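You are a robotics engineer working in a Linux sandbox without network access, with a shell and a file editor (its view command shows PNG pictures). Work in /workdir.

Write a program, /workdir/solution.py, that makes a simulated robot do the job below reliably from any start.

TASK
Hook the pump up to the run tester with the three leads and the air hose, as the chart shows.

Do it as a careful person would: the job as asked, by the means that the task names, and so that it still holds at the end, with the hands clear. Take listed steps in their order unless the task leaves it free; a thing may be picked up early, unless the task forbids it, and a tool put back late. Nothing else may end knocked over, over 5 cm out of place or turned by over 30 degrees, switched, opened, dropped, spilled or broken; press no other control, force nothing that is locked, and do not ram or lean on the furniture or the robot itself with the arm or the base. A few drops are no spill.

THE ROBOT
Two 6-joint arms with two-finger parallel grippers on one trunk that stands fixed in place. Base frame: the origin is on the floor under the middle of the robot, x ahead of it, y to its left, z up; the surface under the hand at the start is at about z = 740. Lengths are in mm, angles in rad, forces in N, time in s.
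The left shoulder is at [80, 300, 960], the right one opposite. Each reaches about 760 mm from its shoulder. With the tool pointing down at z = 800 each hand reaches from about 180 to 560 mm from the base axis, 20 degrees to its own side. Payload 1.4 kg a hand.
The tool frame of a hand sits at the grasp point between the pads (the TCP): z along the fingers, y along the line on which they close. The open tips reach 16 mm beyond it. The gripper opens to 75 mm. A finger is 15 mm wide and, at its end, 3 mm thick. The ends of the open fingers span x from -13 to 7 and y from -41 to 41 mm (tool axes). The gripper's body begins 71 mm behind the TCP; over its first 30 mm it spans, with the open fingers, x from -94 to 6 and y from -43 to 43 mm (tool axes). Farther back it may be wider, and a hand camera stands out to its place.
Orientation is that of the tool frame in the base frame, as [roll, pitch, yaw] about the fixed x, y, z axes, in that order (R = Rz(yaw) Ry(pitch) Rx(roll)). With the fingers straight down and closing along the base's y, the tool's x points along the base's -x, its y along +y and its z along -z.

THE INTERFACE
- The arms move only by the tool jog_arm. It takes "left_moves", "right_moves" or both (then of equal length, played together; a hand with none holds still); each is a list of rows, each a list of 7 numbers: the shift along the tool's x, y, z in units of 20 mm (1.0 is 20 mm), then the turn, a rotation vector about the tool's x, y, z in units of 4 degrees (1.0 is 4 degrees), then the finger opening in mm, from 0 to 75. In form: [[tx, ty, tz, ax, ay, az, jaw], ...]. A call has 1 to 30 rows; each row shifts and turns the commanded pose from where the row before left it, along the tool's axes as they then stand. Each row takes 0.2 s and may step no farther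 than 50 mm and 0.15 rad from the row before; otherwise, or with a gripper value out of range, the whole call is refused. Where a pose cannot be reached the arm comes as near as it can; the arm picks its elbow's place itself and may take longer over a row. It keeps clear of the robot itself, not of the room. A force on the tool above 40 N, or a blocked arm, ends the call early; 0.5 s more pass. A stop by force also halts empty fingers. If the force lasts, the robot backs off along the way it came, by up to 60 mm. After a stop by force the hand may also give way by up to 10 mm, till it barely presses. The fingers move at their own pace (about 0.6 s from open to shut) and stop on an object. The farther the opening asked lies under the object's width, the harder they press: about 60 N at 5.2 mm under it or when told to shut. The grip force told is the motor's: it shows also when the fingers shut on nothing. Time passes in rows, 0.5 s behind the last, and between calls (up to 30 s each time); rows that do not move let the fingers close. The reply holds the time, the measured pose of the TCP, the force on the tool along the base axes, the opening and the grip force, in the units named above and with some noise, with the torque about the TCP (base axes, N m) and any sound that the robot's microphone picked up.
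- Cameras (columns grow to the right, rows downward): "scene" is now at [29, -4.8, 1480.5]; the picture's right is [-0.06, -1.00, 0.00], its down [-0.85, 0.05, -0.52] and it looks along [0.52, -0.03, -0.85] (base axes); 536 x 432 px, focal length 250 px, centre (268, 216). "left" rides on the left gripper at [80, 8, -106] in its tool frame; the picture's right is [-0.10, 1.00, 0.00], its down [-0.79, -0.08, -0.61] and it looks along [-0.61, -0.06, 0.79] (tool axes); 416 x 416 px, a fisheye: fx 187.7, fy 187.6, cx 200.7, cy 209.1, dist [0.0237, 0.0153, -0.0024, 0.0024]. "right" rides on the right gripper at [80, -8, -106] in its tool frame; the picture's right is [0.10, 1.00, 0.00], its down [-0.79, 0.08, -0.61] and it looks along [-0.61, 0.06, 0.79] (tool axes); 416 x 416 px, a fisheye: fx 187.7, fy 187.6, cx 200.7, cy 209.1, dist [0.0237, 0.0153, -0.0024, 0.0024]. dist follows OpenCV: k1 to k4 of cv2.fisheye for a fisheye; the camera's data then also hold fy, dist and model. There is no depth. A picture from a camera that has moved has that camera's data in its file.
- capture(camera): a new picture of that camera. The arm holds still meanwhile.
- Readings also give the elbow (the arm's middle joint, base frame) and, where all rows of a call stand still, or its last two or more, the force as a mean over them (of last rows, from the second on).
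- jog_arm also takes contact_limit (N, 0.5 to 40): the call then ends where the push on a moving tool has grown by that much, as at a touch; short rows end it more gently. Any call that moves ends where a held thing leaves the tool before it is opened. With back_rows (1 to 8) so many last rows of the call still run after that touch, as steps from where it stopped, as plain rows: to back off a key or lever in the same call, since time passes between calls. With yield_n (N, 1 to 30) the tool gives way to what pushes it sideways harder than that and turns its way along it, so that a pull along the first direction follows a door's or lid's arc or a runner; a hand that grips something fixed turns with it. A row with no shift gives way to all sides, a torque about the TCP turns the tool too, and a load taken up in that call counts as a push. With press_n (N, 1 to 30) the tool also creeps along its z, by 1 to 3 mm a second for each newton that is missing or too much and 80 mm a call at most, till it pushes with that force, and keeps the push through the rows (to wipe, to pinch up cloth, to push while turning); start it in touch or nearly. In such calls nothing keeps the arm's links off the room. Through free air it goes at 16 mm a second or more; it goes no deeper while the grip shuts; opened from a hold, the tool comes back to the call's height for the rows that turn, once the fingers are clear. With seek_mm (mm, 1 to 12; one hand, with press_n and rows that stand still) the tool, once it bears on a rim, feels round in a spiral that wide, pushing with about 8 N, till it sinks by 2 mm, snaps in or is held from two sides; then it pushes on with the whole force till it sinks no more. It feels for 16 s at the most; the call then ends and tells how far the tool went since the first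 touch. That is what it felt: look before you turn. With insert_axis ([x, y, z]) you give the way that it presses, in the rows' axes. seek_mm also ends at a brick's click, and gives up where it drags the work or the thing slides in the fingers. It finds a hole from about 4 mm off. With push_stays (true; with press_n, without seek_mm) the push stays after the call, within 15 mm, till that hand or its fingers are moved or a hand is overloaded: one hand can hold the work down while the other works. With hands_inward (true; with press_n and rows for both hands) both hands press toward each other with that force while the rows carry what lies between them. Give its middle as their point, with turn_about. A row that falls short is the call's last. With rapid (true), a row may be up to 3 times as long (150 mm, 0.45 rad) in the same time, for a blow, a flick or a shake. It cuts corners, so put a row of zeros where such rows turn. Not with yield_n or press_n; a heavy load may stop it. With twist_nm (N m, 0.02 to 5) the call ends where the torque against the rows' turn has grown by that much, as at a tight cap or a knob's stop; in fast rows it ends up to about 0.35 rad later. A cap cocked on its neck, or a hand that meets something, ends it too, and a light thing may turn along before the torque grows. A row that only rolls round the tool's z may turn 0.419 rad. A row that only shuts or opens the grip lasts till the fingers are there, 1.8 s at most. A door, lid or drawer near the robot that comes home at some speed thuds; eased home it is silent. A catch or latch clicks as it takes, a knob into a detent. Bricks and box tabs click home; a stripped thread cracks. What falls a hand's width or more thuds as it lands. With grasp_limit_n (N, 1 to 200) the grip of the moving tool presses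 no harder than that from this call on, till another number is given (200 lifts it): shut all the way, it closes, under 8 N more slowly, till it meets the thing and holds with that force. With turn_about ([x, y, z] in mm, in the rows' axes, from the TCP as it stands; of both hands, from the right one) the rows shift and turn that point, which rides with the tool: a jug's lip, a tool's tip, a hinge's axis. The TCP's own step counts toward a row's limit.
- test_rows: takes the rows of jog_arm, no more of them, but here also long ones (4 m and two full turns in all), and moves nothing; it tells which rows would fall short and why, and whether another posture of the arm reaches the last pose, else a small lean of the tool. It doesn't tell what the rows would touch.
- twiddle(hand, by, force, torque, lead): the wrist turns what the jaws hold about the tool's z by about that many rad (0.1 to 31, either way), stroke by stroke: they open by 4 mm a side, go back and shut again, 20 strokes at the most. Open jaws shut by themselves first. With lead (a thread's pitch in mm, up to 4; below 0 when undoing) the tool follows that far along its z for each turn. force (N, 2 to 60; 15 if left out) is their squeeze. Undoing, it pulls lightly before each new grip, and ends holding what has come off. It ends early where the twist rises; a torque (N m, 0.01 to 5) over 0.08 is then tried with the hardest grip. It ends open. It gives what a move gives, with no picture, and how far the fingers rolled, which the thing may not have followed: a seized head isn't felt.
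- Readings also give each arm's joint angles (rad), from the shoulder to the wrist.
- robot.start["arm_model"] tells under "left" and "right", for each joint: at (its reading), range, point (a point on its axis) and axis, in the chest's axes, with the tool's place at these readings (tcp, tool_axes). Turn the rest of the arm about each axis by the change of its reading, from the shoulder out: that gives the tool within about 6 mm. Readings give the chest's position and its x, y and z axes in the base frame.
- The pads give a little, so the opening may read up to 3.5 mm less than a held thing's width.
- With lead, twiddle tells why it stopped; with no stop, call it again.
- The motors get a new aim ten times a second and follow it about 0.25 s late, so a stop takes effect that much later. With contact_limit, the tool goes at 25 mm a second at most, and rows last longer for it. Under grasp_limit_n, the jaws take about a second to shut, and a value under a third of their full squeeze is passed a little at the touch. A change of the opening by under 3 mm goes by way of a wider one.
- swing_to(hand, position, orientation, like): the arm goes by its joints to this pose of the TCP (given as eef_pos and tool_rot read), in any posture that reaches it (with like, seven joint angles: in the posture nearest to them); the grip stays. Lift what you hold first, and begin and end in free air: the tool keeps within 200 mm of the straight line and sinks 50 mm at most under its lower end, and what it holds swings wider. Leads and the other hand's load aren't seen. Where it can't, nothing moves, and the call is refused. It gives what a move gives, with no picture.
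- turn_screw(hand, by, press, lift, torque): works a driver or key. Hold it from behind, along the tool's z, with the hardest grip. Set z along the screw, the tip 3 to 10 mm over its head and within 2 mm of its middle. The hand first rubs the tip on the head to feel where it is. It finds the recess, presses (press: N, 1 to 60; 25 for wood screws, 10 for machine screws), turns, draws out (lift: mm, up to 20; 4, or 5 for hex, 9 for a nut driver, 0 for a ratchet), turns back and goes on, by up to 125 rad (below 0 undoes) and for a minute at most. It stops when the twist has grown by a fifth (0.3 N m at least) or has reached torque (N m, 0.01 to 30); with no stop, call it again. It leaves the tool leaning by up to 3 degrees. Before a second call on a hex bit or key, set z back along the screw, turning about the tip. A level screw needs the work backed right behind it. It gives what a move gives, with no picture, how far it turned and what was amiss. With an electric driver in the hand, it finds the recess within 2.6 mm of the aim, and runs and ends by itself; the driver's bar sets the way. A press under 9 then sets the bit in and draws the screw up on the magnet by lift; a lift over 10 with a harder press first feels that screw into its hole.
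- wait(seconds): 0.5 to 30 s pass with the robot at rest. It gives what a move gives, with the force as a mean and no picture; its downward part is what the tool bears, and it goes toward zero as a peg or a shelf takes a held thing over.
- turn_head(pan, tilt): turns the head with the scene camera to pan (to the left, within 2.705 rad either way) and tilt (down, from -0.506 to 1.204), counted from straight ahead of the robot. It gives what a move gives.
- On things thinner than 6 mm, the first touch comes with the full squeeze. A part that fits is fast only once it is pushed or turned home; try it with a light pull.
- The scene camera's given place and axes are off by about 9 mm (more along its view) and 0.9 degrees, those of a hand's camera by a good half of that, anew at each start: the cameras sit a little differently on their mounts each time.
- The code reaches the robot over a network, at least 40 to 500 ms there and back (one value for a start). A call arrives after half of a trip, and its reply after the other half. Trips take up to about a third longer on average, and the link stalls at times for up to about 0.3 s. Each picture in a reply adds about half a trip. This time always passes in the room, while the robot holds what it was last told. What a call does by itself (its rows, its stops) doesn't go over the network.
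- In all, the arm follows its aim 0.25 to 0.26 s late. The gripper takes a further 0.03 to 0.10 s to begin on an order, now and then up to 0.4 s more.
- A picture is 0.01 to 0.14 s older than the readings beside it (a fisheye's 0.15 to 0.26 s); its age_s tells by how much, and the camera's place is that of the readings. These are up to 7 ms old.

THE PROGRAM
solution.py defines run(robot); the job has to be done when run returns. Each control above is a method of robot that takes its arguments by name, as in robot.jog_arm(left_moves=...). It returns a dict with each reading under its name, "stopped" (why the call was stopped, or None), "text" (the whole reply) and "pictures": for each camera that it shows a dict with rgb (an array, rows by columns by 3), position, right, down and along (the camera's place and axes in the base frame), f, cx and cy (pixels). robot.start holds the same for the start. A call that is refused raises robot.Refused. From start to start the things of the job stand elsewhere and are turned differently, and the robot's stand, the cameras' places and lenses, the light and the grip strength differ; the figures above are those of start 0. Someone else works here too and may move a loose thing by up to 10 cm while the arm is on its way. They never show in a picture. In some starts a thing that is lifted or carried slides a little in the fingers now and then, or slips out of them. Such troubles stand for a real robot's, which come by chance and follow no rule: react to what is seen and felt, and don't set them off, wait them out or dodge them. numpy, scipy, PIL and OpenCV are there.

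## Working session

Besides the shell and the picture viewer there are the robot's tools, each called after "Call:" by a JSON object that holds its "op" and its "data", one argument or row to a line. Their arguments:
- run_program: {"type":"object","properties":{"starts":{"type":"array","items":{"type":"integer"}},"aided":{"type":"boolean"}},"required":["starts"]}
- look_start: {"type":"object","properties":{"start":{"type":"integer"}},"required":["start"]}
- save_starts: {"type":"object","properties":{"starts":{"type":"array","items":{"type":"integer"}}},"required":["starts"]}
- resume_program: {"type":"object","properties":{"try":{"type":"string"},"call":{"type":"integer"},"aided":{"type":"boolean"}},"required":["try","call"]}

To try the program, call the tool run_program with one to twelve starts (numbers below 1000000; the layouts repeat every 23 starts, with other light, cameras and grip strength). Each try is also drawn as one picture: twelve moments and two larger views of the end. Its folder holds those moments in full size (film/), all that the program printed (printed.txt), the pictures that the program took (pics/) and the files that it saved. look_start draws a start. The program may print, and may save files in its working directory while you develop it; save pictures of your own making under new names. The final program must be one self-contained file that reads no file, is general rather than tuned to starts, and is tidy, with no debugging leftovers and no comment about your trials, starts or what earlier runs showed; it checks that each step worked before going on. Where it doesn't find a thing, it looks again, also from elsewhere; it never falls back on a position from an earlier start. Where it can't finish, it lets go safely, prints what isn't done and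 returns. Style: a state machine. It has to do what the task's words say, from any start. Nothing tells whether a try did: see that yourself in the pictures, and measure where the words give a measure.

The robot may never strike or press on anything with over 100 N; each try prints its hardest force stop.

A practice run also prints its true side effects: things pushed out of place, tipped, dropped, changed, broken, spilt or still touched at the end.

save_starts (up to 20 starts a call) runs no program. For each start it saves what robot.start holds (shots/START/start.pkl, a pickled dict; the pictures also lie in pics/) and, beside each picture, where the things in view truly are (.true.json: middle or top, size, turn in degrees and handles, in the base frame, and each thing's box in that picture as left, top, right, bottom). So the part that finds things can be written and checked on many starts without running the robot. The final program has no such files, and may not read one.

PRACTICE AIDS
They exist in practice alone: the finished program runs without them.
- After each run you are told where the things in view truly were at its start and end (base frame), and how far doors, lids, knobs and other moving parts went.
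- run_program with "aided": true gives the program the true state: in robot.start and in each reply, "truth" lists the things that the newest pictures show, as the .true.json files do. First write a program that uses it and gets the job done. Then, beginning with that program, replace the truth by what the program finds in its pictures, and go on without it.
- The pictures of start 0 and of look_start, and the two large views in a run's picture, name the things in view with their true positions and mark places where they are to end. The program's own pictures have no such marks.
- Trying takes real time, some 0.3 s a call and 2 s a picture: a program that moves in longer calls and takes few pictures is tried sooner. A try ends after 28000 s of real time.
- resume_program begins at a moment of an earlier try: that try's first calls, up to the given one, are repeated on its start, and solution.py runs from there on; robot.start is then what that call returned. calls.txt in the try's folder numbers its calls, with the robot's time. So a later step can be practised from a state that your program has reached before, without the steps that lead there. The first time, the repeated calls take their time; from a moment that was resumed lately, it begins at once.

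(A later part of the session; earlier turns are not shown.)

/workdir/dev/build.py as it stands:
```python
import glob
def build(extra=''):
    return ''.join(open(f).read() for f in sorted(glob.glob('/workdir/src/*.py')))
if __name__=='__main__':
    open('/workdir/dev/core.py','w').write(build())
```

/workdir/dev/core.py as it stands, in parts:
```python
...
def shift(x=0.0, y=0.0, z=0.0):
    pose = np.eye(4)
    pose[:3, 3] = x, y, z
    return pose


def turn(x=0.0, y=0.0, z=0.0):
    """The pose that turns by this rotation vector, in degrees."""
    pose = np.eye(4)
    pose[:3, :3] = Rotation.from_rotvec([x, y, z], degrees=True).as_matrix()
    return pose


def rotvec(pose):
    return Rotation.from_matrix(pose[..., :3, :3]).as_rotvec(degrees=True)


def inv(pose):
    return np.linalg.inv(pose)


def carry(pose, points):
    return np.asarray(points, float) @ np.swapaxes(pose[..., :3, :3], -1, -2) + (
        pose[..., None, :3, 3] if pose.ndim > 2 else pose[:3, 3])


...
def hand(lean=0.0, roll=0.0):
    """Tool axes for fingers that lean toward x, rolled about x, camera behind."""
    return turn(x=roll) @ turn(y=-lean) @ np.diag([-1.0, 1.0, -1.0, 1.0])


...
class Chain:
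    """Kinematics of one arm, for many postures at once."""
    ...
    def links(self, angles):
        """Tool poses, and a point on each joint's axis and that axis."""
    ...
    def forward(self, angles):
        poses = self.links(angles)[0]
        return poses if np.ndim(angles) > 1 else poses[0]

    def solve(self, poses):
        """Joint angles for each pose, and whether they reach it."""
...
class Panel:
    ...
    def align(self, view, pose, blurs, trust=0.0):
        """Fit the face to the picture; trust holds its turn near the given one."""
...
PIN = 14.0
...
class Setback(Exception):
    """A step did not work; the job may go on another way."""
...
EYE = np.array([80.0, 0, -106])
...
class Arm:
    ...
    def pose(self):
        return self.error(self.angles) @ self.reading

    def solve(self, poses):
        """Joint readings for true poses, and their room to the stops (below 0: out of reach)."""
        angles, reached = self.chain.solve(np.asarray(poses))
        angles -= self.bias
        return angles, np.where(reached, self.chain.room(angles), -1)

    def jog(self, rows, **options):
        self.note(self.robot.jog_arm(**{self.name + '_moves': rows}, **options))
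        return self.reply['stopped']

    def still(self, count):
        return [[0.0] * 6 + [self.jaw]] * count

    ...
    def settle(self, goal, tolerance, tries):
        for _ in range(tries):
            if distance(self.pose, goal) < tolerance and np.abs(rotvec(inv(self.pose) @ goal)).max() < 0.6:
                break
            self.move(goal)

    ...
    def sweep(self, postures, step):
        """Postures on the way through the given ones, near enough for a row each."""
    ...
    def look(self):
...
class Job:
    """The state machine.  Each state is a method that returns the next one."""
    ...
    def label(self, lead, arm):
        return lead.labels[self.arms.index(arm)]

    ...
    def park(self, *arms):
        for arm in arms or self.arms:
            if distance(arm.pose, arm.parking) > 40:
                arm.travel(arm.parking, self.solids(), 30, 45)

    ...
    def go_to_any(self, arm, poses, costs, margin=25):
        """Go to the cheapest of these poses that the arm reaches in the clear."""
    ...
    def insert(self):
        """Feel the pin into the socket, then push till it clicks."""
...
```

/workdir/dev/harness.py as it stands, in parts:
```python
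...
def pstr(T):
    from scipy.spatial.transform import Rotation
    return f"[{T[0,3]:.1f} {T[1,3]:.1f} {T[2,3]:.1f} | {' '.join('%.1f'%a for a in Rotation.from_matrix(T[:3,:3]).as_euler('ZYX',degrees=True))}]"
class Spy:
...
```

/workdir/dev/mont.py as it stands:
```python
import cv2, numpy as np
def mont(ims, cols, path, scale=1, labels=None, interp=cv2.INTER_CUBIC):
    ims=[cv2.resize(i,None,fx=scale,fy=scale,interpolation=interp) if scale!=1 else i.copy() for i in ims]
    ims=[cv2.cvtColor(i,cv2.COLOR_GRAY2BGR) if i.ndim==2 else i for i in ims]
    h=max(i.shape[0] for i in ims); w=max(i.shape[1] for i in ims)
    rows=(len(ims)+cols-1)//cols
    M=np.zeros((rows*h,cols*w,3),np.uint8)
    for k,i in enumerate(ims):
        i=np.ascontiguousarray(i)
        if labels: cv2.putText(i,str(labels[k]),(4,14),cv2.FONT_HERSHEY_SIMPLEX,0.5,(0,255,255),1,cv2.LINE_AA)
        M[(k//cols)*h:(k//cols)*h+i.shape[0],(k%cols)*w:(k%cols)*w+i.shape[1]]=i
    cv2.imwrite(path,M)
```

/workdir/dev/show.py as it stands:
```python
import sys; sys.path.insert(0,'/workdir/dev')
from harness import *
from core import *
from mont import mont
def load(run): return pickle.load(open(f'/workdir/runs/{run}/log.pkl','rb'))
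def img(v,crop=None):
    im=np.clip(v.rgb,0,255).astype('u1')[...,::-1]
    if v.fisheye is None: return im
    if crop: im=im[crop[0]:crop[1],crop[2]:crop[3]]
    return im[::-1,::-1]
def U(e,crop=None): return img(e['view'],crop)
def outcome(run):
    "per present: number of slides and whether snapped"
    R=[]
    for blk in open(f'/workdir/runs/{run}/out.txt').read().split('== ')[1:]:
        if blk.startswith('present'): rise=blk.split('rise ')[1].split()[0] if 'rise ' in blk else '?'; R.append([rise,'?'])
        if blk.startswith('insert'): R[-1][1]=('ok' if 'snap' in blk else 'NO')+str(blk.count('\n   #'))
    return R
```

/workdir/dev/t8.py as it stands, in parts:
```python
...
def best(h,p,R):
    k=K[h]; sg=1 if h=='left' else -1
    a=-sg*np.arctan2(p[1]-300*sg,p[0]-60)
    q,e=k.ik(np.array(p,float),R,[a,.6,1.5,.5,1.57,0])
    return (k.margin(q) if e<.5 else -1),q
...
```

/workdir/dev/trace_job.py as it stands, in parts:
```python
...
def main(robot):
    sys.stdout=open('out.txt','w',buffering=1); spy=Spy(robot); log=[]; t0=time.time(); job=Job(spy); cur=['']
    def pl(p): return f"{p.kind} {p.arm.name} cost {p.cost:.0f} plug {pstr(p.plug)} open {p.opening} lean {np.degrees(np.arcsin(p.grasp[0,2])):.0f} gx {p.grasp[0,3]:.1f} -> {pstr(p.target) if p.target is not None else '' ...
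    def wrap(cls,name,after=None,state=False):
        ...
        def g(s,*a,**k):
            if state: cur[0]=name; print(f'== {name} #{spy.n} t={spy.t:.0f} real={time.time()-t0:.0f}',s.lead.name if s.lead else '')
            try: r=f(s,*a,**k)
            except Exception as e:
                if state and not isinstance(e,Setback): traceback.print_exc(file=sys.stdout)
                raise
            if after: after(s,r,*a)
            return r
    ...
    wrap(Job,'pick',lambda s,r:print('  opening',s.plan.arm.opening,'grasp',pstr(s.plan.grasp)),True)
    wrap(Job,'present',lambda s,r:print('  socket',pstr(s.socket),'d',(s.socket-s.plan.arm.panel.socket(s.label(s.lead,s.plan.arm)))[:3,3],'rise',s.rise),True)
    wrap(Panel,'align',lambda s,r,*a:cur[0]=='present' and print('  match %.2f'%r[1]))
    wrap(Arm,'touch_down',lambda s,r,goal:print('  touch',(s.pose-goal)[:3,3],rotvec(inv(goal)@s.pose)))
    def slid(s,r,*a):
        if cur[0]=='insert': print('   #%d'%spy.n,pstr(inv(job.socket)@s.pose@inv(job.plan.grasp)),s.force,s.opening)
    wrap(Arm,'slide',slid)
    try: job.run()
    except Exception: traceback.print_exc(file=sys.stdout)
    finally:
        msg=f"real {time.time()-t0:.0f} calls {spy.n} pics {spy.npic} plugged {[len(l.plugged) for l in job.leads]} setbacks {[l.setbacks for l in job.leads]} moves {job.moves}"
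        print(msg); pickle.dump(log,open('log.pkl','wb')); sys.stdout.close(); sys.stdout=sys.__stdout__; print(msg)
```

```bash
cd /workdir; cat > dev/ana_k2.py <<'E'
import sys; sys.path.insert(0,'/workdir/dev')
from harness import *
from core import *
np.set_printoptions(precision=2)
for run in sys.argv[1:]:
  L,model,chest=pickle.load(open(f'/workdir/runs/{run}/k.pkl','rb'))
  for name in ('right','left'):
    ch=Chain(model[name],np.array(chest)); R=[]
    for e in L:
        if e['name']!=name: continue
        tool,pts,ax=ch.links(e['q']); tool,pts,ax=tool[0],pts[0],ax[0]
        J=np.hstack([np.cross(ax,tool[:3,3]-pts)/1000,ax])
        tau=J@np.r_[e['F'],e['T']]
        drift=e['pose']@inv(tool)
        qc=ch.solve(np.array([inv(drift)@e['cmd']]))[0][0]
        if e['stopped']: break
        R.append((e['tag'],qc-e['q'],tau,e['F']))
    free=np.array([r[1] for r in R if r[0]=='free']); m=free.mean(0)
    print(run,name,'free sd deg',np.degrees(free.std(0)),'mean',np.degrees(m))
    for r in R[-2:]: print('    F',r[3],'dq',np.degrees(r[1]-m),'tau',r[2],'K',-r[2]/(r[1]-m))
E
python3 dev/ana_k2.py 012_start1 012_start3 012_start6
```

```text
012_start1 right free sd deg [0.16 0.23 0.25 0.33 0.21 0.2 ] mean [ 0.02  0.04 -0.15  0.27  0.02 -0.08]
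    F [-8.4 -1.2 13.5] dq [ 0.04  1.9  -0.37 -1.03 -0.15  0.09] tau [ 0.43 -2.67  0.89 -0.1   0.17 -0.07] K [-560.48   80.25  137.67   -5.84   63.96   44.93]
    F [-17.   -2.1  27.3] dq [-0.39  3.59 -1.06 -1.36 -1.09  0.14] tau [ 1.   -5.56  1.66 -0.49  0.36 -0.13] K [145.58  88.63  89.64 -20.78  18.85  52.69]
012_start1 left free sd deg [0.2  0.23 0.24 0.27 0.3  0.23] mean [ 0.02 -0.   -0.07  0.08  0.11  0.05]
    F [-0.2 -0.5  0.1] dq [-0.02  0.12  0.03 -0.21 -0.13 -0.11] tau [ 0.16 -0.03 -0.02 -0.01 -0.06  0.04] K [515.83  13.81  29.1   -2.77 -25.91  18.02]
    F [0.2 0.2 1.3] dq [-0.2   0.44 -0.08 -0.23 -0.34 -0.26] tau [-0.13 -0.38 -0.23 -0.13  0.07  0.03] K [ -36.79   50.28 -173.44  -32.84   11.98    5.69]
012_start3 right free sd deg [0.16 0.21 0.24 0.3  0.26 0.19] mean [-0.    0.15 -0.08  0.03 -0.   -0.11]
    F [-8.8 -0.7 15.3] dq [-0.08  2.21 -0.38 -1.34 -0.4   0.11] tau [ 0.63 -3.27  0.52 -0.33  0.16 -0.06] K [423.66  84.54  78.36 -14.07  22.33  28.75]
    F [-18.4  -2.   27.9] dq [-0.5   3.7  -1.52 -0.55 -1.39  0.2 ] tau [ 1.14 -5.49  2.06 -0.34  0.35 -0.12] K [130.92  84.95  77.69 -34.73  14.22  36.37]
012_start3 left free sd deg [0.16 0.23 0.24 0.23 0.31 0.21] mean [ 0.06  0.02 -0.24  0.31  0.21  0.06]
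    F [-9.7  1.2 12. ] dq [-0.39  1.83 -0.71 -0.39 -0.83  0.05] tau [ 0.54 -1.93  1.8   0.24  0.12 -0.03] K [ 78.84  60.23 146.08  35.21   7.99  37.85]
    F [-18.3   1.2  23.6] dq [-1.02  3.29 -1.46 -0.24 -2.01  0.33] tau [ 1.39 -4.08  3.02  0.08  0.18 -0.05] K [ 78.65  71.03 118.49  19.32   5.12   8.86]
012_start6 right free sd deg [0.17 0.23 0.25 0.23 0.22 0.17] mean [ 0.06  0.11 -0.12  0.03  0.19  0.09]
    F [-7.5 -1.3 11.8] dq [-0.06  1.63  0.16 -1.92 -0.36 -0.14] tau [ 0.3  -2.29  0.89 -0.02  0.19 -0.07] K [ 298.47   80.55 -326.5    -0.55   30.68  -30.46]
    F [-15.3  -1.7  23. ] dq [-0.62  2.91 -1.21 -0.34 -1.61 -0.06] tau [ 0.91 -4.48  1.84 -0.25  0.33 -0.09] K [ 84.22  88.18  87.09 -41.8   11.68 -85.88]
012_start6 left free sd deg [0.12 0.28 0.3  0.35 0.22 0.18] mean [-0.03 -0.01 -0.09  0.01  0.02 -0.12]
    F [-9.7  1.2 17.9] dq [-0.19  2.23  0.17 -0.89 -0.27  0.01] tau [ 0.6  -4.02  0.33 -0.54  0.18 -0.04] K [ 177.21  103.09 -111.27  -34.77   37.89  347.55]
    F [-16.3   1.1  26.4] dq [-1.    3.86 -0.7  -0.79 -1.81 -0.07] tau [ 1.26 -5.59  1.24 -0.62  0.28 -0.06] K [ 72.79  82.97 101.23 -45.22   8.73 -49.22]
```

```bash
cd /workdir; for s in 0 1 4; do echo start $s; grep -E "^== (insert|present)|heard|^insert:" runs/011_start$s/out.txt | cut -c1-70 | grep -v present | head -24; done; grep -m1 "stopped in row" runs/011_start1/out.txt | cut -c1-600
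```

```text
start 0
== insert #62 t=120 real=157 purple lead
insert: the plug does not go home
== insert #152 t=278 real=483 air hose
   < 184 jog_arm {} ['heard: snap', 'stops so far: 1, the hardest at 4
   < 251 jog_arm {} ['heard: thud', 'stops so far: 1, the hardest at 4
== insert #268 t=506 real=865 blue lead
   < 275 jog_arm {} ['heard: snap', 'stops so far: 1, the hardest at 4
== insert #376 t=762 real=1236 red lead
insert: the plug does not go home
== insert #458 t=902 real=1468 red lead
   < 465 jog_arm {} ['heard: snap', 'stops so far: 1, the hardest at 4
== insert #517 t=1021 real=1630 red lead
insert: the plug does not go home
== insert #594 t=1146 real=1879 red lead
insert: the plug does not go home
== insert #721 t=1410 real=2357 blue lead
   < 749 jog_arm {} ['heard: snap', 'stops so far: 1, the hardest at 4
   < 751 jog_arm {} ['heard: pop', 'stops so far: 1, the hardest at 40
insert: the plug does not go home
== insert #790 t=1525 real=2789 blue lead
insert: the plug does not go home
start 1
== insert #78 t=156 real=209 red lead
   < 84 jog_arm {} ['heard: snap']
== insert #151 t=320 real=475 red lead
insert: the plug does not go home
== insert #226 t=457 real=750 purple lead
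insert: the plug does not go home
== insert #305 t=596 real=1056 purple lead
   < 323 jog_arm {} ['heard: snap']
== insert #359 t=707 real=1255 air hose
insert: the plug does not go home
== insert #426 t=828 real=1457 air hose
   < 435 jog_arm {} ['heard: snap']
   < 436 jog_arm {} ['heard: pop']
   < 465 jog_arm {} ['heard: snap']
   < 466 jog_arm {} ['heard: pop']
insert: the plug does not go home
== insert #559 t=1107 real=1890 red lead
insert: the plug does not go home
== insert #689 t=1382 real=2361 red lead
insert: the plug does not go home
== insert #808 t=1664 real=3039 blue lead
insert: the plug does not go home
== insert #870 t=1782 real=3541 air hose
   < 883 jog_arm {} ['heard: snap']
start 4
== insert #75 t=158 real=201 red lead
   < 82 jog_arm {} ['heard: snap', 'stops so far: 1']
== insert #189 t=415 real=579 red lead
insert: the plug does not go home
== insert #256 t=530 real=810 purple lead
   < 263 jog_arm {} ['heard: snap', 'stops so far: 1']
== insert #335 t=712 real=1079 purple lead
insert: the plug does not go home
== insert #417 t=856 real=1367 purple lead
   < 435 jog_arm {} ['heard: snap', 'stops so far: 2, the hardest at 4
   < 436 jog_arm {} ['heard: pop', 'stops so far: 2, the hardest at 40
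   < 459 jog_arm {} ['heard: snap', 'stops so far: 3, the hardest at 4
== insert #477 t=962 real=1538 air hose
   < 489 jog_arm {} ['heard: snap', 'stops so far: 4, the hardest at 4
== insert #535 t=1081 real=1747 red lead
   < 543 jog_arm {} ['heard: snap', 'stops so far: 4, the hardest at 4
== insert #609 t=1246 real=1998 blue lead
   < 621 jog_arm {} ['heard: snap', 'stops so far: 4, the hardest at 4
== insert #654 t=1341 real=2146 blue lead
   < 660 jog_arm {} ['heard: snap', 'stops so far: 4, the hardest at 4
   < 56 jog_arm {'contact_limit': 7} ["stopped in row 8 (left hand): the force on the tool changed by as much as was asked; the commanded pose now lies on the row's line, as far along as the tool got"]
```

```bash
cd /workdir; cat > dev/restore.py <<'E'
"rebuild a Job at a logged picture of an earlier run"
from harness import *
import core
from core import *
def restore(robot,spy,runs):
    t=robot.start['t']
    for run in runs:
        calls=[l.split() for l in open(f'/workdir/runs/{run}/calls.txt')]
        ns=[int(c[0]) for c in calls if c[0].isdigit() and abs(float(c[1])-t)<0.3]
        log=pickle.load(open(f'/workdir/runs/{run}/log.pkl','rb'))
        es=[e for e in log if e['n'] in ns and np.abs(Arm_reading(robot.start,e)).max()<25]
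        if es: break
    e=es[-1]; s0=pickle.load(open(f"/workdir/shots/{int(run.split('start')[1])%23}/start.pkl",'rb'))
    print('restored',run,e['n'],e['tag'],'arm_model' in robot.start)
    spy.start={**s0,**robot.start}; spy.n=e['n']
    job=Job(spy)
    for a,d,p,P in zip(job.arms,e['arms'],job.panels,e['panels']):
        a.mount,a.bias,a.fit,a.balance=d['mount'],d['bias'],d['fit'],d['balance']; p.pose=P
    for l,pl in zip(job.leads,e['plugged']):
        l.plugged={a for a in job.arms if a.name in pl}
        if l.name==e['lead']: job.lead=l
    return job,e
def Arm_reading(start,e):
    return np.r_[np.array(start['left_eef_pos'])-e['arms'][0]['pose'][:3,3],np.array(start['right_eef_pos'])-e['arms'][1]['pose'][:3,3]]
E
cat > dev/exp_ins.py <<'E'
from restore import *
K=np.array([80,80,80,10,10,10.])
def main(robot):
    spy=Spy(robot); job,e=restore(robot,spy,['011_start0','011_start1','011_start4'])
    arm=job.arms[e['who']=='right']; arm.jaw=0.; grasp=e['plan']['grasp']; panel=arm.panel; label=job.label(job.lead,arm)
    view=e['view']; view.rgb=view.rgb.astype('f4'); view.free=view.free.astype('f4')
    found,match=panel.align(view,panel.pose,(1.5,0.5),30)
    socket=found@shift(y=-panel.sockets[label]); socket[:3,3]+=arm.fit[12]/100*(socket-view.pose)[:3,3]; socket[:3,:3]=panel.pose[:3,:3]
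    def plug(): return inv(socket)@arm.pose@inv(grasp)
    def show(tag): print(f'{tag:8}',pstr(plug()),arm.force,arm.opening)
    aim=[None]
    def press(goal,F):
        q=arm.solve([socket@goal@grasp])[0][0]
        _,pts,ax=arm.chain.links(q+arm.bias); tip=(socket@goal@shift(PIN/2))[:3,3]
        new=q+np.cross(ax[0],tip-pts[0])@(socket[:3,0]*F)/1000/K
        P=arm.chain.forward(np.vstack([aim[0],arm.sweep([aim[0],new],4)])); st=inv(P[:-1])@P[1:]
        arm.jog(np.column_stack([st[:,:3,3]/20,rotvec(st)/4,np.zeros(len(st))]).tolist()+arm.still(2)); aim[0]=new
        show(f'{goal[0,3]:.0f} {F}N')
        return 'snap' in arm.reply['text']
    show('start')
    arm.settle(socket@shift(-PIN-4,0,2)@grasp,0.8,3); show('settled')
    aim[0]=arm.angles
    press(shift(-PIN+5,0,2),0)
    for F in (3,6,9,12,15,18,21,24):
        p=plug(); x,y,z=p[:3,3]
        if press(shift(min(x+3,6),y,z),F) or arm.reply['stopped']: break
    press(shift(*plug()[:3,3]),0)
E
cat > solution.py <<'F'
import sys; sys.path.insert(0,'/workdir/dev')
import exp_ins
def run(robot): exp_ins.main(robot)
F
```

```text
(no output)
```

Call:
{"op": "resume_program", "data": {
  "try": "011_start0",
  "call": 62
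}}

```text
start 0: the program crashed; ended at 119 s after 0 calls; force stops 0; side effects: hk purple lead b is still touched; picture: runs/013_start0/film.png
truly, at the start (base frame, mm): red test lead middle [414.0, 245.0, 743.0]; red plug middle [347.0, 119.0, 746.0], turned -19.0 degrees; red plug middle [388.0, 105.0, 746.0], turned -19.0 degrees; blue test lead middle [329.0, -387.0, 743.0]; blue plug middle [328.0, -244.0, 746.0], turned -8.0 degrees; blue plug middle [372.0, -251.0, 746.0], turned -10.0 degrees; purple test lead middle [516.0, 383.0, 743.0]; purple plug middle [567.0, 249.0, 746.0], turned 30.0 degrees; purple plug middle [605.0, 270.0, 746.0], turned 30.0 degrees; yellow air hose middle [362.0, -301.0, 745.0]; hose plug middle [352.0, -159.0, 747.0], turned -3.0 degrees; hose plug middle [396.0, -162.0, 747.0], turned -3.0 degrees; finished twin pump middle [587.0, 72.0, 859.0], turned -90.0 degrees; hook-up chart middle [791.0, -92.0, 948.0], turned -88.0 degrees
truly, at the end (base frame, mm): red test lead middle [414.0, 245.0, 743.0]; red plug middle [347.0, 119.0, 746.0], turned -19.0 degrees; red plug middle [388.0, 105.0, 746.0], turned -19.0 degrees; blue test lead middle [329.0, -387.0, 743.0]; blue plug middle [328.0, -244.0, 746.0], turned -8.0 degrees; blue plug middle [372.0, -251.0, 746.0], turned -10.0 degrees; purple test lead middle [406.0, 161.0, 755.0]; purple plug middle [552.0, 243.0, 746.0], turned 118.0 degrees; purple plug middle [490.0, 67.0, 795.0], turned 85.0 degrees; yellow air hose middle [362.0, -301.0, 745.0]; hose plug middle [352.0, -159.0, 747.0], turned -3.0 degrees; hose plug middle [396.0, -162.0, 747.0], turned -3.0 degrees; finished twin pump middle [587.0, 72.0, 859.0], turned -90.0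 degrees; hook-up chart middle [791.0, -92.0, 948.0], turned -88.0 degrees
Traceback (most recent call last):
  File "solution.py", line 3, in run
    def run(robot): exp_ins.main(robot)
                    ~~~~~~~~~~~~^^^^^^^
  File "/workdir/dev/exp_ins.py", line 4, in main
    spy=Spy(robot); job,e=restore(robot,spy,['011_start0','011_start1','011_start4'])
                          ~~~~~~~^^^^^^^^^^^^^^^^^^^^^^^^^^^^^^^^^^^^^^^^^^^^^^^^^^^^
  File "/workdir/dev/restore.py", line 13, in restore
    e=es[-1]; s0=pickle.load(open(f"/workdir/shots/{int(run.split('start')[1])%23}/start.pkl",'rb'))
      ~~^^^^
IndexError: list index out of range
```

```bash
cd /workdir; python3 - <<'E'
s=open('dev/restore.py').read()
a=s.index("    for run in runs:"); b=s.index("    e=es[-1]")
s=s[:a]+'''    best=[]
    for run in runs:
        T={int(c[0]):float(c[1]) for c in (l.split() for l in open(f'/workdir/runs/{run}/calls.txt')) if c[0].isdigit()}
        for e in pickle.load(open(f'/workdir/runs/{run}/log.pkl','rb')):
            k=e['who']!='left'; v=e['view']
            if e['who']=='scene': d=np.abs(Arm_reading(robot.start,e)).max()/10
            else: d=np.abs(np.array(robot.start[e['who']+'_joint angles'])[Chain.JOINTS]-v.angles).max()*300
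            best.append((d+abs(T[e['n']]-t)/(0.01*t+1),run,e)); best=sorted(best,key=lambda b:b[0])[:1]
    _,run,e=best[0]; es=[e]
'''+s[b:]
open('dev/restore.py','w').write(s)
E
```

```text
(no output)
```

Call:
{"op": "resume_program", "data": {
  "try": "011_start0",
  "call": 62
}}

```text
start 0: the program crashed; ended at 139 s after 11 calls; force stops 0; side effects: hk purple lead b is still touched; picture: runs/014_start0/film.png
truly, at the start (base frame, mm): red test lead middle [414.0, 245.0, 743.0]; red plug middle [347.0, 119.0, 746.0], turned -19.0 degrees; red plug middle [388.0, 105.0, 746.0], turned -19.0 degrees; blue test lead middle [329.0, -387.0, 743.0]; blue plug middle [328.0, -244.0, 746.0], turned -8.0 degrees; blue plug middle [372.0, -251.0, 746.0], turned -10.0 degrees; purple test lead middle [516.0, 383.0, 743.0]; purple plug middle [567.0, 249.0, 746.0], turned 30.0 degrees; purple plug middle [605.0, 270.0, 746.0], turned 30.0 degrees; yellow air hose middle [362.0, -301.0, 745.0]; hose plug middle [352.0, -159.0, 747.0], turned -3.0 degrees; hose plug middle [396.0, -162.0, 747.0], turned -3.0 degrees; finished twin pump middle [587.0, 72.0, 859.0], turned -90.0 degrees; hook-up chart middle [791.0, -92.0, 948.0], turned -88.0 degrees
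truly, at the end (base frame, mm): red test lead middle [414.0, 245.0, 743.0]; red plug middle [347.0, 119.0, 746.0], turned -19.0 degrees; red plug middle [388.0, 105.0, 746.0], turned -19.0 degrees; blue test lead middle [329.0, -387.0, 743.0]; blue plug middle [328.0, -244.0, 746.0], turned -8.0 degrees; blue plug middle [372.0, -251.0, 746.0], turned -10.0 degrees; purple test lead middle [409.0, 162.0, 759.0]; purple plug middle [552.0, 243.0, 746.0], turned 118.0 degrees; purple plug middle [501.0, 67.0, 807.0], turned 77.0 degrees; yellow air hose middle [362.0, -301.0, 745.0]; hose plug middle [352.0, -159.0, 747.0], turned -3.0 degrees; hose plug middle [396.0, -162.0, 747.0], turned -3.0 degrees; finished twin pump middle [588.0, 72.0, 859.0], turned -90.0 degrees; hook-up chart middle [791.0, -92.0, 948.0], turned -88.0 degrees
restored 011_start0 62 present True
start    [-24.0 1.0 -5.8 | -0.1 0.2 0.2] [-0.9  0.7 -1.1] 10.8
settled  [-19.3 1.4 -1.0 | -0.0 0.6 0.3] [-2.   1.  -0.4] 10.8
-9 0N    [-10.9 -0.9 6.3 | -0.2 -0.1 -0.0] [-1.8  0.9 -0.1] 10.8
-8 3N    [-8.4 -0.3 8.5 | 0.4 0.0 0.2] [-4.   0.8  0.3] 10.8
-5 6N    [-7.0 0.4 9.6 | 0.1 0.1 0.3] [-6.5  0.6 -0.3] 10.8
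-4 9N    [-5.9 1.2 10.2 | 0.2 0.3 0.2] [-9.7  0.6  0.6] 10.8
-3 12N   [-4.7 1.5 11.0 | 0.2 0.2 0.1] [-12.3   0.5  -0.4] 10.8
-2 15N   [-3.6 2.3 11.7 | 0.0 0.2 0.3] [-15.4   0.4  -0.3] 10.8
   < 72 jog_arm {} ['stopped in row 8 (left hand): the arm was blocked; the commanded pose is now the measured one']
-1 18N   [-18.4 3.9 0.4 | -1.2 4.4 1.2] [-1.   0.3 -0.6] 10.8
Traceback (most recent call last):
  File "solution.py", line 3, in run
    def run(robot): exp_ins.main(robot)
                    ~~~~~~~~~~~~^^^^^^^
  File "/workdir/dev/exp_ins.py", line 27, in main
    press(shift(*plug()[:3,3]),0)
    ~~~~~^^^^^^^^^^^^^^^^^^^^^^^^
  File "/workdir/dev/exp_ins.py", line 17, in press
    arm.jog(np.column_stack([st[:,:3,3]/20,rotvec(st)/4,np.zeros(len(st))]).tolist()+arm.still(2)); aim[0]=new
    ~~~~~~~^^^^^^^^^^^^^^^^^^^^^^^^^^^^^^^^^^^^^^^^^^^^^^^^^^^^^^^^^^^^^^^^^^^^^^^^^^^^^^^^^^^^^^^
  File "/workdir/dev/core.py", line 483, in jog
    self.note(self.robot.jog_arm(**{self.name + '_moves': rows}, **options))
              ~~~~~~~~~~~~~~~~~~^^^^^^^^^^^^^^^^^^^^^^^^^^^^^^^^^^^^^^^^^^^
  File "/workdir/dev/harness.py", line 16, in g
    r=f(**kw); s.n+=1; s.eat(r); s.t=r.get('t',s.t)
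Refused: the rows must be a list of 1 to 30 entries
```

Call:
{"op": "resume_program", "data": {
  "try": "011_start1",
  "call": 151
}}

```text
start 1: the program crashed; ended at 341 s after 12 calls; force stops 1, the hardest at 40 N; side effects: none; picture: runs/015_start1/film.png
truly, at the start (base frame, mm): red test lead middle [458.0, 363.0, 743.0]; red plug middle [410.0, 228.0, 746.0], turned -11.0 degrees; red plug middle [453.0, 220.0, 746.0], turned -11.0 degrees; blue test lead middle [412.0, -260.0, 743.0]; blue plug middle [344.0, -134.0, 746.0], turned 19.0 degrees; blue plug middle [386.0, -120.0, 746.0], turned 19.0 degrees; purple test lead middle [467.0, 535.0, 743.0]; purple plug middle [459.0, 392.0, 746.0], turned 1.0 degrees; purple plug middle [503.0, 396.0, 746.0], turned 6.0 degrees; yellow air hose middle [382.0, -113.0, 745.0]; hose plug middle [331.0, 21.0, 747.0], turned 12.0 degrees; hose plug middle [374.0, 30.0, 747.0], turned 12.0 degrees; finished twin pump middle [587.0, 272.0, 859.0], turned -90.0 degrees; hook-up chart middle [788.0, 231.0, 948.0], turned -90.0 degrees
truly, at the end (base frame, mm): red test lead middle [430.0, 377.0, 745.0]; red plug middle [390.0, 233.0, 746.0], turned 167.0 degrees; red plug middle [503.0, 263.0, 746.0], turned -149.0 degrees; blue test lead middle [412.0, -260.0, 743.0]; blue plug middle [344.0, -134.0, 746.0], turned 19.0 degrees; blue plug middle [386.0, -120.0, 746.0], turned 19.0 degrees; purple test lead middle [465.0, 535.0, 743.0]; purple plug middle [458.0, 393.0, 746.0], turned 10.0 degrees; purple plug middle [503.0, 396.0, 746.0], turned 6.0 degrees; yellow air hose middle [382.0, -113.0, 745.0]; hose plug middle [331.0, 21.0, 747.0], turned 12.0 degrees; hose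 plug middle [374.0, 30.0, 747.0], turned 12.0 degrees; finished twin pump middle [587.0, 272.0, 859.0], turned -90.0 degrees; hook-up chart middle [788.0, 231.0, 948.0], turned -90.0 degrees
restored 011_start1 151 present True
start    [-24.9 -0.4 2.0 | -0.3 0.1 0.2] [-0.4 -0.6  0.6] 0.1
settled  [-17.9 -0.1 2.5 | 0.1 -0.1 -0.0] [ 0.4 -0.9  0.2] 0.1
-9 0N    [-11.1 0.8 1.9 | -0.1 0.1 -0.0] [-0.9 -1.5  0.7] 0.1
-8 3N    [5.3 1.7 13.7 | -1.5 -3.0 1.5] [ 0.2  0.  -0.4] 0.1
6 6N     [9.1 -0.8 16.8 | -1.0 -0.9 -0.5] [-5.8  0.5  0.6] 0.1
6 9N     [9.9 -1.6 17.2 | -0.9 -1.1 -0.2] [-7.9 -0.4 -0.3] 0.1
6 12N    [10.7 -2.2 18.0 | -0.9 -1.2 0.1] [-11.7   0.3  -1.3] 0.1
6 15N    [11.8 -2.9 18.3 | -0.9 -1.2 0.1] [-12.7   0.2   0.1] 0.1
6 18N    [12.3 -3.3 18.9 | -1.0 -1.3 0.1] [-16.   -0.1  -1.4] 0.1
   < 162 jog_arm {} ['stopped in row 8 (right hand): the arm was blocked (hand on something outside); the commanded pose is now the measured one']
6 21N    [-0.3 -6.0 7.5 | 0.2 2.2 -1.1] [-0.9 -1.1  0.2] 0.1
Traceback (most recent call last):
  File "solution.py", line 3, in run
    def run(robot): exp_ins.main(robot)
                    ~~~~~~~~~~~~^^^^^^^
  File "/workdir/dev/exp_ins.py", line 27, in main
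    press(shift(*plug()[:3,3]),0)
    ~~~~~^^^^^^^^^^^^^^^^^^^^^^^^
  File "/workdir/dev/exp_ins.py", line 17, in press
    arm.jog(np.column_stack([st[:,:3,3]/20,rotvec(st)/4,np.zeros(len(st))]).tolist()+arm.still(2)); aim[0]=new
    ~~~~~~~^^^^^^^^^^^^^^^^^^^^^^^^^^^^^^^^^^^^^^^^^^^^^^^^^^^^^^^^^^^^^^^^^^^^^^^^^^^^^^^^^^^^^^^
  File "/workdir/dev/core.py", line 483, in jog
    self.note(self.robot.jog_arm(**{self.name + '_moves': rows}, **options))
              ~~~~~~~~~~~~~~~~~~^^^^^^^^^^^^^^^^^^^^^^^^^^^^^^^^^^^^^^^^^^^
  File "/workdir/dev/harness.py", line 16, in g
    r=f(**kw); s.n+=1; s.eat(r); s.t=r.get('t',s.t)
Refused: the rows must be a list of 1 to 30 entries
```

```bash
cd /workdir; ls runs/014_start0/film runs/014_start0/pics; python3 -c "
import cv2;print(cv2.imread('/workdir/runs/014_start0/film.png').shape)"
```

```text
runs/014_start0/film:
00_119s.png
01_119s.png
02_127s.png
03_127s.png
04_127s.png
05_127s.png
06_134s.png
07_134s.png
08_134s.png
09_134s.png
10_139s.png
11_139s.png

runs/014_start0/pics:
080_left.json
080_left.png
(1000, 1280, 3)
```

View /workdir/runs/014_start0/film.png

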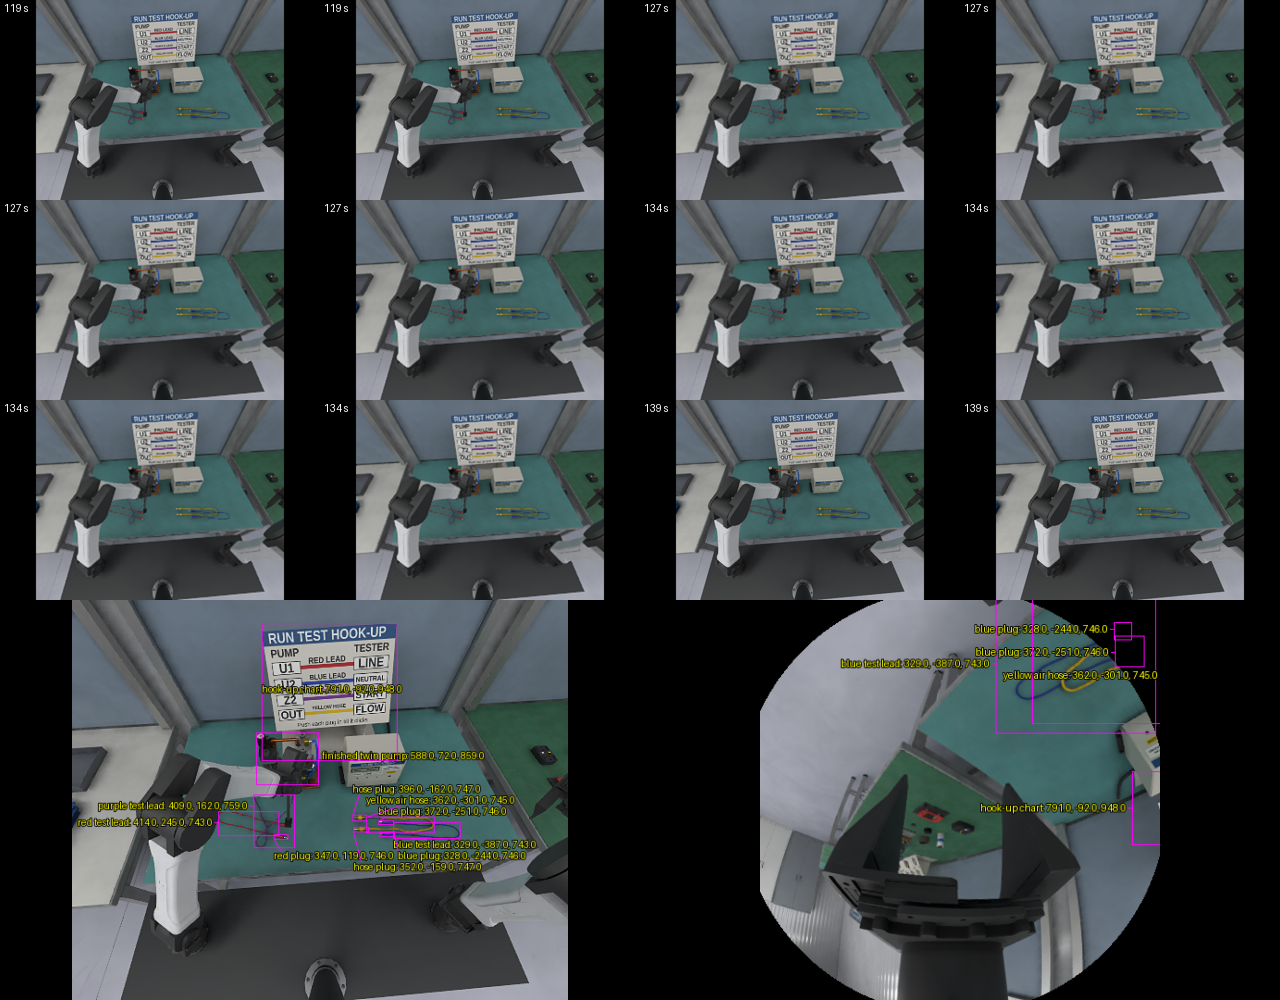

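```bash
cd /workdir; python3 - <<'E'
s=open('dev/trace_job.py').read()
s=s.replace("def main(robot):\n","class Enough(BaseException): pass\ndef main(robot,limit=2500,patch=None):\n")
s=s.replace("            if state: cur[0]=name;","            if state and name=='survey' and spy.t>limit: raise Enough()\n            if state: cur[0]=name;")
s=s.replace("    def pl(p):","    if patch: patch(job,spy)\n    def pl(p):")
s=s.replace("    except Exception: traceback.print_exc(file=sys.stdout)\n    finally","    except Enough: print('time cap')\n    except Exception: traceback.print_exc(file=sys.stdout)\n    finally")
open('dev/trace_job.py','w').write(s)
E
cat > dev/exp_obs.py <<'E'
from harness import *
import trace_job, core
from core import *
K=np.array([80,80,80,10,10,10.])
def patch(job,spy):
    def insert(self):
        arm,grasp,socket=self.plan.arm,self.plan.grasp,self.socket
        obs=self.arms[arm is self.arms[0]]
        def plug(): return inv(socket)@arm.pose@inv(grasp)
        solids0=self.solids
        hb=(arm.pose,[(-94,6,-46,46,-105,-60),(-10,10,-20,20,-60,16),(66,92,-24,24,-122,-104),(-50,45,-42,42,-330,-105)])
        self.solids=lambda:[*solids0(),hb]
        obs.jaw=75.; poses=[];costs=[]
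        for yaw,slope,back in product((90,75,60),(12,20,30),range(190,320,15)):
            y=-obs.side*yaw; axes=turn(z=y)@hand(53-slope+3)
            eye=socket@shift(-25)@turn(z=y)@turn(y=slope)@shift(-back)
            poses.append(shift(*eye[:3,3]-carry(axes,EYE))@axes); costs.append(back+(90-yaw)*1.0+abs(slope-18)*2)
        try: ok=self.go_to_any(obs,poses,costs,18)
        except Setback as e: ok=False; print('  obs',e)
        print('  observer',ok,pstr(obs.pose))
        def show(tag,pic=True):
            tr=''
            if ok and pic:
                obs.look(); P=(arm.pose@inv(grasp)@shift(-12))[:3,3]
                c=[t for t in spy.truth if 'plug' in t['name']]
                if c:
                    t=min(c,key=lambda t:np.linalg.norm(np.array(t['middle'])-P)); tr=(np.array(t['middle'])-P,t.get('turn'),[v for k,v in t.items() if 'turn' in k])
            print(f'   {tag:8} #{spy.n}',pstr(plug()),arm.force,arm.opening,tr)
        aim=[None]
        def press(goal,F,pic=True):
            q=arm.solve([socket@goal@grasp])[0][0]
            _,pts,ax=arm.chain.links(q+arm.bias); tip=(socket@goal@shift(PIN/2))[:3,3]
            new=q+np.cross(ax[0],tip-pts[0])@(socket[:3,0]*F)/1000/K
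            W=arm.sweep([aim[0],new],4)
            if len(W)>27: W=np.linspace(aim[0],new,28)[1:]
            P=arm.chain.forward(np.vstack([aim[0],W])); st=inv(P[:-1])@P[1:]
            arm.jog(np.column_stack([st[:,:3,3]/20,rotvec(st)/4,np.zeros(len(st))]).tolist()+arm.still(2)); aim[0]=arm.angles if arm.reply['stopped'] else new
            snap='snap' in arm.reply['text']
            show(f'{goal[0,3]:.0f} {F}N',pic)
            return snap
        try:
            show('start')
            arm.settle(socket@shift(-PIN-4,0,1.5)@grasp,0.8,3); show('settled',False)
            aim[0]=arm.angles; x,y,z=plug()[:3,3]
            snap=press(shift(-PIN+7,y,z),0)
            for F in (2,5,8,11,14):
                x,y,z=plug()[:3,3]
                snap=press(shift(min(x+2,4),y,z),F,F in (5,11,14))
                if snap or arm.reply['stopped'] or abs(plug()[2,3])>9: break
            snap=press(shift(*plug()[:3,3]),0) or snap
            if not snap:
                press(shift(-PIN-2,*plug()[1:3,3]),-3,False); press(shift(-PIN-10,*plug()[1:3,3]),0,False)
        finally:
            self.park(obs); self.solids=solids0
        if snap: return self.release
        raise Setback('no snap')
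    Job.insert=insert
def main(robot): trace_job.main(robot,520,patch)
E
python3 dev/build.py; cat > solution.py <<'F'
import sys; sys.path.insert(0,'/workdir/dev')
import exp_obs
def run(robot): exp_obs.main(robot)
F
```

```text
(no output)
```

Call:
{"op": "run_program", "data": {
  "starts": [0,1,3,6],
  "aided": true
}}

```text
start 0: the program ran to its end; ended at 134 s after 66 calls; force stops 0; side effects: hk purple lead b is still touched; picture: runs/016_start0/film.png
truly, at the start (base frame, mm): red test lead middle [414.0, 245.0, 743.0]; red plug middle [347.0, 119.0, 746.0], turned -19.0 degrees; red plug middle [388.0, 105.0, 746.0], turned -19.0 degrees; blue test lead middle [329.0, -387.0, 743.0]; blue plug middle [328.0, -244.0, 746.0], turned -8.0 degrees; blue plug middle [372.0, -251.0, 746.0], turned -10.0 degrees; purple test lead middle [516.0, 383.0, 743.0]; purple plug middle [567.0, 249.0, 746.0], turned 30.0 degrees; purple plug middle [605.0, 270.0, 746.0], turned 30.0 degrees; yellow air hose middle [362.0, -301.0, 745.0]; hose plug middle [352.0, -159.0, 747.0], turned -3.0 degrees; hose plug middle [396.0, -162.0, 747.0], turned -3.0 degrees; finished twin pump middle [587.0, 72.0, 859.0], turned -90.0 degrees; hook-up chart middle [791.0, -92.0, 948.0], turned -88.0 degrees
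truly, at the end (base frame, mm): red test lead middle [414.0, 245.0, 743.0]; red plug middle [347.0, 119.0, 746.0], turned -19.0 degrees; red plug middle [388.0, 105.0, 746.0], turned -19.0 degrees; blue test lead middle [329.0, -387.0, 743.0]; blue plug middle [328.0, -244.0, 746.0], turned -8.0 degrees; blue plug middle [372.0, -251.0, 746.0], turned -10.0 degrees; purple test lead middle [405.0, 164.0, 755.0]; purple plug middle [553.0, 244.0, 746.0], turned 118.0 degrees; purple plug middle [487.0, 68.0, 795.0], turned 88.0 degrees; yellow air hose middle [362.0, -301.0, 745.0]; hose plug middle [352.0, -159.0, 747.0], turned -3.0 degrees; hose plug middle [396.0, -162.0, 747.0], turned -3.0 degrees; finished twin pump middle [587.0, 72.0, 859.0], turned -90.0 degrees; hook-up chart middle [791.0, -92.0, 948.0], turned -88.0 degrees
real 216 calls 66 pics 24 plugged [0, 0, 0, 0] setbacks [0, 0, 0, 0] moves 1

start 1: the program ran to its end; ended at 175 s after 81 calls; force stops 0; side effects: hk red lead a is still touched; picture: runs/016_start1/film.png
truly, at the start (base frame, mm): red test lead middle [458.0, 363.0, 743.0]; red plug middle [410.0, 228.0, 746.0], turned -11.0 degrees; red plug middle [453.0, 220.0, 746.0], turned -11.0 degrees; blue test lead middle [412.0, -260.0, 743.0]; blue plug middle [344.0, -134.0, 746.0], turned 19.0 degrees; blue plug middle [386.0, -120.0, 746.0], turned 19.0 degrees; purple test lead middle [467.0, 535.0, 743.0]; purple plug middle [459.0, 392.0, 746.0], turned 1.0 degrees; purple plug middle [503.0, 396.0, 746.0], turned 6.0 degrees; yellow air hose middle [382.0, -113.0, 745.0]; hose plug middle [331.0, 21.0, 747.0], turned 12.0 degrees; hose plug middle [374.0, 30.0, 747.0], turned 12.0 degrees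; finished twin pump middle [587.0, 272.0, 859.0], turned -90.0 degrees; hook-up chart middle [788.0, 231.0, 948.0], turned -90.0 degrees
truly, at the end (base frame, mm): red test lead middle [409.0, 382.0, 768.0]; red plug middle [492.0, 322.0, 797.0], turned 90.0 degrees; red plug middle [318.0, 281.0, 746.0], turned 159.0 degrees; blue test lead middle [412.0, -260.0, 743.0]; blue plug middle [344.0, -134.0, 746.0], turned 19.0 degrees; blue plug middle [386.0, -120.0, 746.0], turned 19.0 degrees; purple test lead middle [467.0, 535.0, 743.0]; purple plug middle [459.0, 392.0, 746.0], turned 5.0 degrees; purple plug middle [503.0, 396.0, 746.0], turned 6.0 degrees; yellow air hose middle [382.0, -113.0, 745.0]; hose plug middle [331.0, 21.0, 747.0], turned 12.0 degrees; hose plug middle [374.0, 30.0, 747.0], turned 12.0 degrees; finished twin pump middle [587.0, 272.0, 859.0], turned -90.0 degrees; hook-up chart middle [788.0, 231.0, 948.0], turned -90.0 degrees; head gasket middle [455.0, -770.0, 758.0], turned -90.0 degrees
real 289 calls 81 pics 26 plugged [0, 0, 0, 0] setbacks [0, 0, 0, 0] moves 2

start 3: the program ran to its end; ended at 167 s after 83 calls; force stops 0; side effects: hk yellow lead a is still touched; picture: runs/016_start3/film.png
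truly, at the start (base frame, mm): red test lead middle [386.0, 404.0, 743.0]; red plug middle [388.0, 261.0, 746.0], turned 9.0 degrees; red plug middle [431.0, 268.0, 746.0], turned 9.0 degrees; blue test lead middle [397.0, -277.0, 743.0]; blue plug middle [342.0, -152.0, 746.0], turned 38.0 degrees; blue plug middle [382.0, -136.0, 746.0], turned 11.0 degrees; purple test lead middle [469.0, 252.0, 743.0]; purple plug middle [427.0, 114.0, 746.0], turned -8.0 degrees; purple plug middle [471.0, 108.0, 746.0], turned -8.0 degrees; yellow air hose middle [396.0, -328.0, 746.0]; hose plug middle [462.0, -200.0, 748.0], turned -41.0 degrees; hose plug middle [497.0, -227.0, 747.0], turned -36.0 degrees; finished twin pump middle [587.0, 122.0, 859.0], turned -90.0 degrees
truly, at the end (base frame, mm): red test lead middle [386.0, 404.0, 743.0]; red plug middle [388.0, 261.0, 746.0], turned 9.0 degrees; red plug middle [431.0, 268.0, 746.0], turned 9.0 degrees; blue test lead middle [397.0, -277.0, 743.0]; blue plug middle [342.0, -152.0, 746.0], turned 36.0 degrees; blue plug middle [382.0, -136.0, 746.0], turned 11.0 degrees; purple test lead middle [469.0, 252.0, 743.0]; purple plug middle [427.0, 114.0, 746.0], turned -8.0 degrees; purple plug middle [471.0, 108.0, 746.0], turned -8.0 degrees; yellow air hose middle [357.0, -256.0, 767.0]; hose plug middle [496.0, -238.0, 802.0], turned -94.0 degrees; hose plug middle [429.0, -134.0, 750.0], turned -41.0 degrees; hook-up chart middle [808.0, -46.0, 948.0], turned -85.0 degrees; finished twin pump middle [587.0, 122.0, 859.0], turned -90.0 degrees
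real 258 calls 83 pics 27 plugged [0, 0, 0, 0] setbacks [0, 0, 0, 0] moves 2

start 6: the program ran to its end; ended at 144 s after 65 calls; force stops 0; side effects: hk red lead a is still touched; picture: runs/016_start6/film.png
truly, at the start (base frame, mm): red test lead middle [346.0, 257.0, 743.0]; red plug middle [376.0, 117.0, 746.0], turned 21.0 degrees; red plug middle [417.0, 133.0, 746.0], turned 21.0 degrees; blue test lead middle [374.0, -310.0, 743.0]; blue plug middle [304.0, -179.0, 746.0], turned 22.0 degrees; blue plug middle [344.0, -177.0, 746.0], turned 23.0 degrees; purple test lead middle [414.0, 360.0, 743.0]; purple plug middle [402.0, 217.0, 746.0], turned 4.0 degrees; purple plug middle [446.0, 220.0, 746.0], turned 4.0 degrees; yellow air hose middle [400.0, -221.0, 745.0]; hose plug middle [342.0, -92.0, 747.0], turned 15.0 degrees; hose plug middle [385.0, -78.0, 747.0], turned 15.0 degrees; finished twin pump middle [537.0, 172.0, 859.0], turned -90.0 degrees
truly, at the end (base frame, mm): red test lead middle [350.0, 269.0, 755.0]; red plug middle [449.0, 221.0, 801.0], turned 90.0 degrees; red plug middle [417.0, 133.0, 746.0], turned 21.0 degrees; blue test lead middle [374.0, -310.0, 743.0]; blue plug middle [304.0, -179.0, 746.0], turned 22.0 degrees; blue plug middle [344.0, -177.0, 746.0], turned 23.0 degrees; purple test lead middle [414.0, 360.0, 743.0]; purple plug middle [402.0, 217.0, 746.0], turned 4.0 degrees; purple plug middle [446.0, 220.0, 746.0], turned 4.0 degrees; yellow air hose middle [400.0, -221.0, 745.0]; hose plug middle [342.0, -92.0, 747.0], turned 15.0 degrees; hose plug middle [385.0, -78.0, 747.0], turned 15.0 degrees; finished twin pump middle [537.0, 172.0, 859.0], turned -90.0 degrees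; hook-up chart middle [767.0, -19.0, 948.0], turned -98.0 degrees
real 217 calls 65 pics 25 plugged [0, 0, 0, 0] setbacks [0, 0, 0, 0] moves 1
```

```bash
cd /workdir; tail -12 runs/016_start0/out.txt | cut -c1-200; python3 - <<'E'
import sys; sys.path.insert(0,'/workdir/dev')
from show import *
ims=[];labs=[]
for s in (0,1,3,6):
    L=load(f'016_start{s}'); e=L[-1]; print(e['tag'],e['who']); print([t for t in e['truth'] if 'plug' in t['name']][:1])
    ims.append(U(e)); labs.append(s)
mont(ims,2,'v/a.png',1.6,labs)
E
```

```text
    try: r=f(s,*a,**k)
           ~^^^^^^^^^^
  File "/workdir/dev/exp_obs.py", line 42, in insert
    show('start')
    ~~~~^^^^^^^^^
  File "/workdir/dev/exp_obs.py", line 27, in show
    t=min(c,key=lambda t:np.linalg.norm(np.array(t['middle'])-P)); tr=(np.array(t['middle'])-P,t.get('turn'),[v for k,v in t.items() if 'turn' in k])
  File "/workdir/dev/exp_obs.py", line 27, in <lambda>
    t=min(c,key=lambda t:np.linalg.norm(np.array(t['middle'])-P)); tr=(np.array(t['middle'])-P,t.get('turn'),[v for k,v in t.items() if 'turn' in k])
                                                 ~^^^^^^^^^^
KeyError: 'middle'
real 216 calls 66 pics 24 plugged [0, 0, 0, 0] setbacks [0, 0, 0, 0] moves 1
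insert right
[{'name': 'red plug', 'centre': [347.0, 119.0, 746.0], 'size': [13.0, 13.0, 50.0], 'yaw': -19.0, 'tilt': 90, 'foot_top_z': [738.0, 755.0]}]
insert right
[{'name': 'red plug', 'centre': [492.0, 322.0, 797.0], 'size': [13.0, 13.0, 50.0], 'yaw': 89.0, 'tilt': 90, 'foot_top_z': [788.0, 805.0]}]
insert left
[{'name': 'red plug', 'centre': [388.0, 261.0, 746.0], 'size': [13.0, 13.0, 50.0], 'yaw': 9.0, 'tilt': 90, 'foot_top_z': [738.0, 754.0]}]
insert right
[{'name': 'red plug', 'centre': [449.0, 221.0, 801.0], 'size': [13.0, 13.0, 50.0], 'yaw': 90.0, 'tilt': 90, 'foot_top_z': [792.0, 809.0]}]
```

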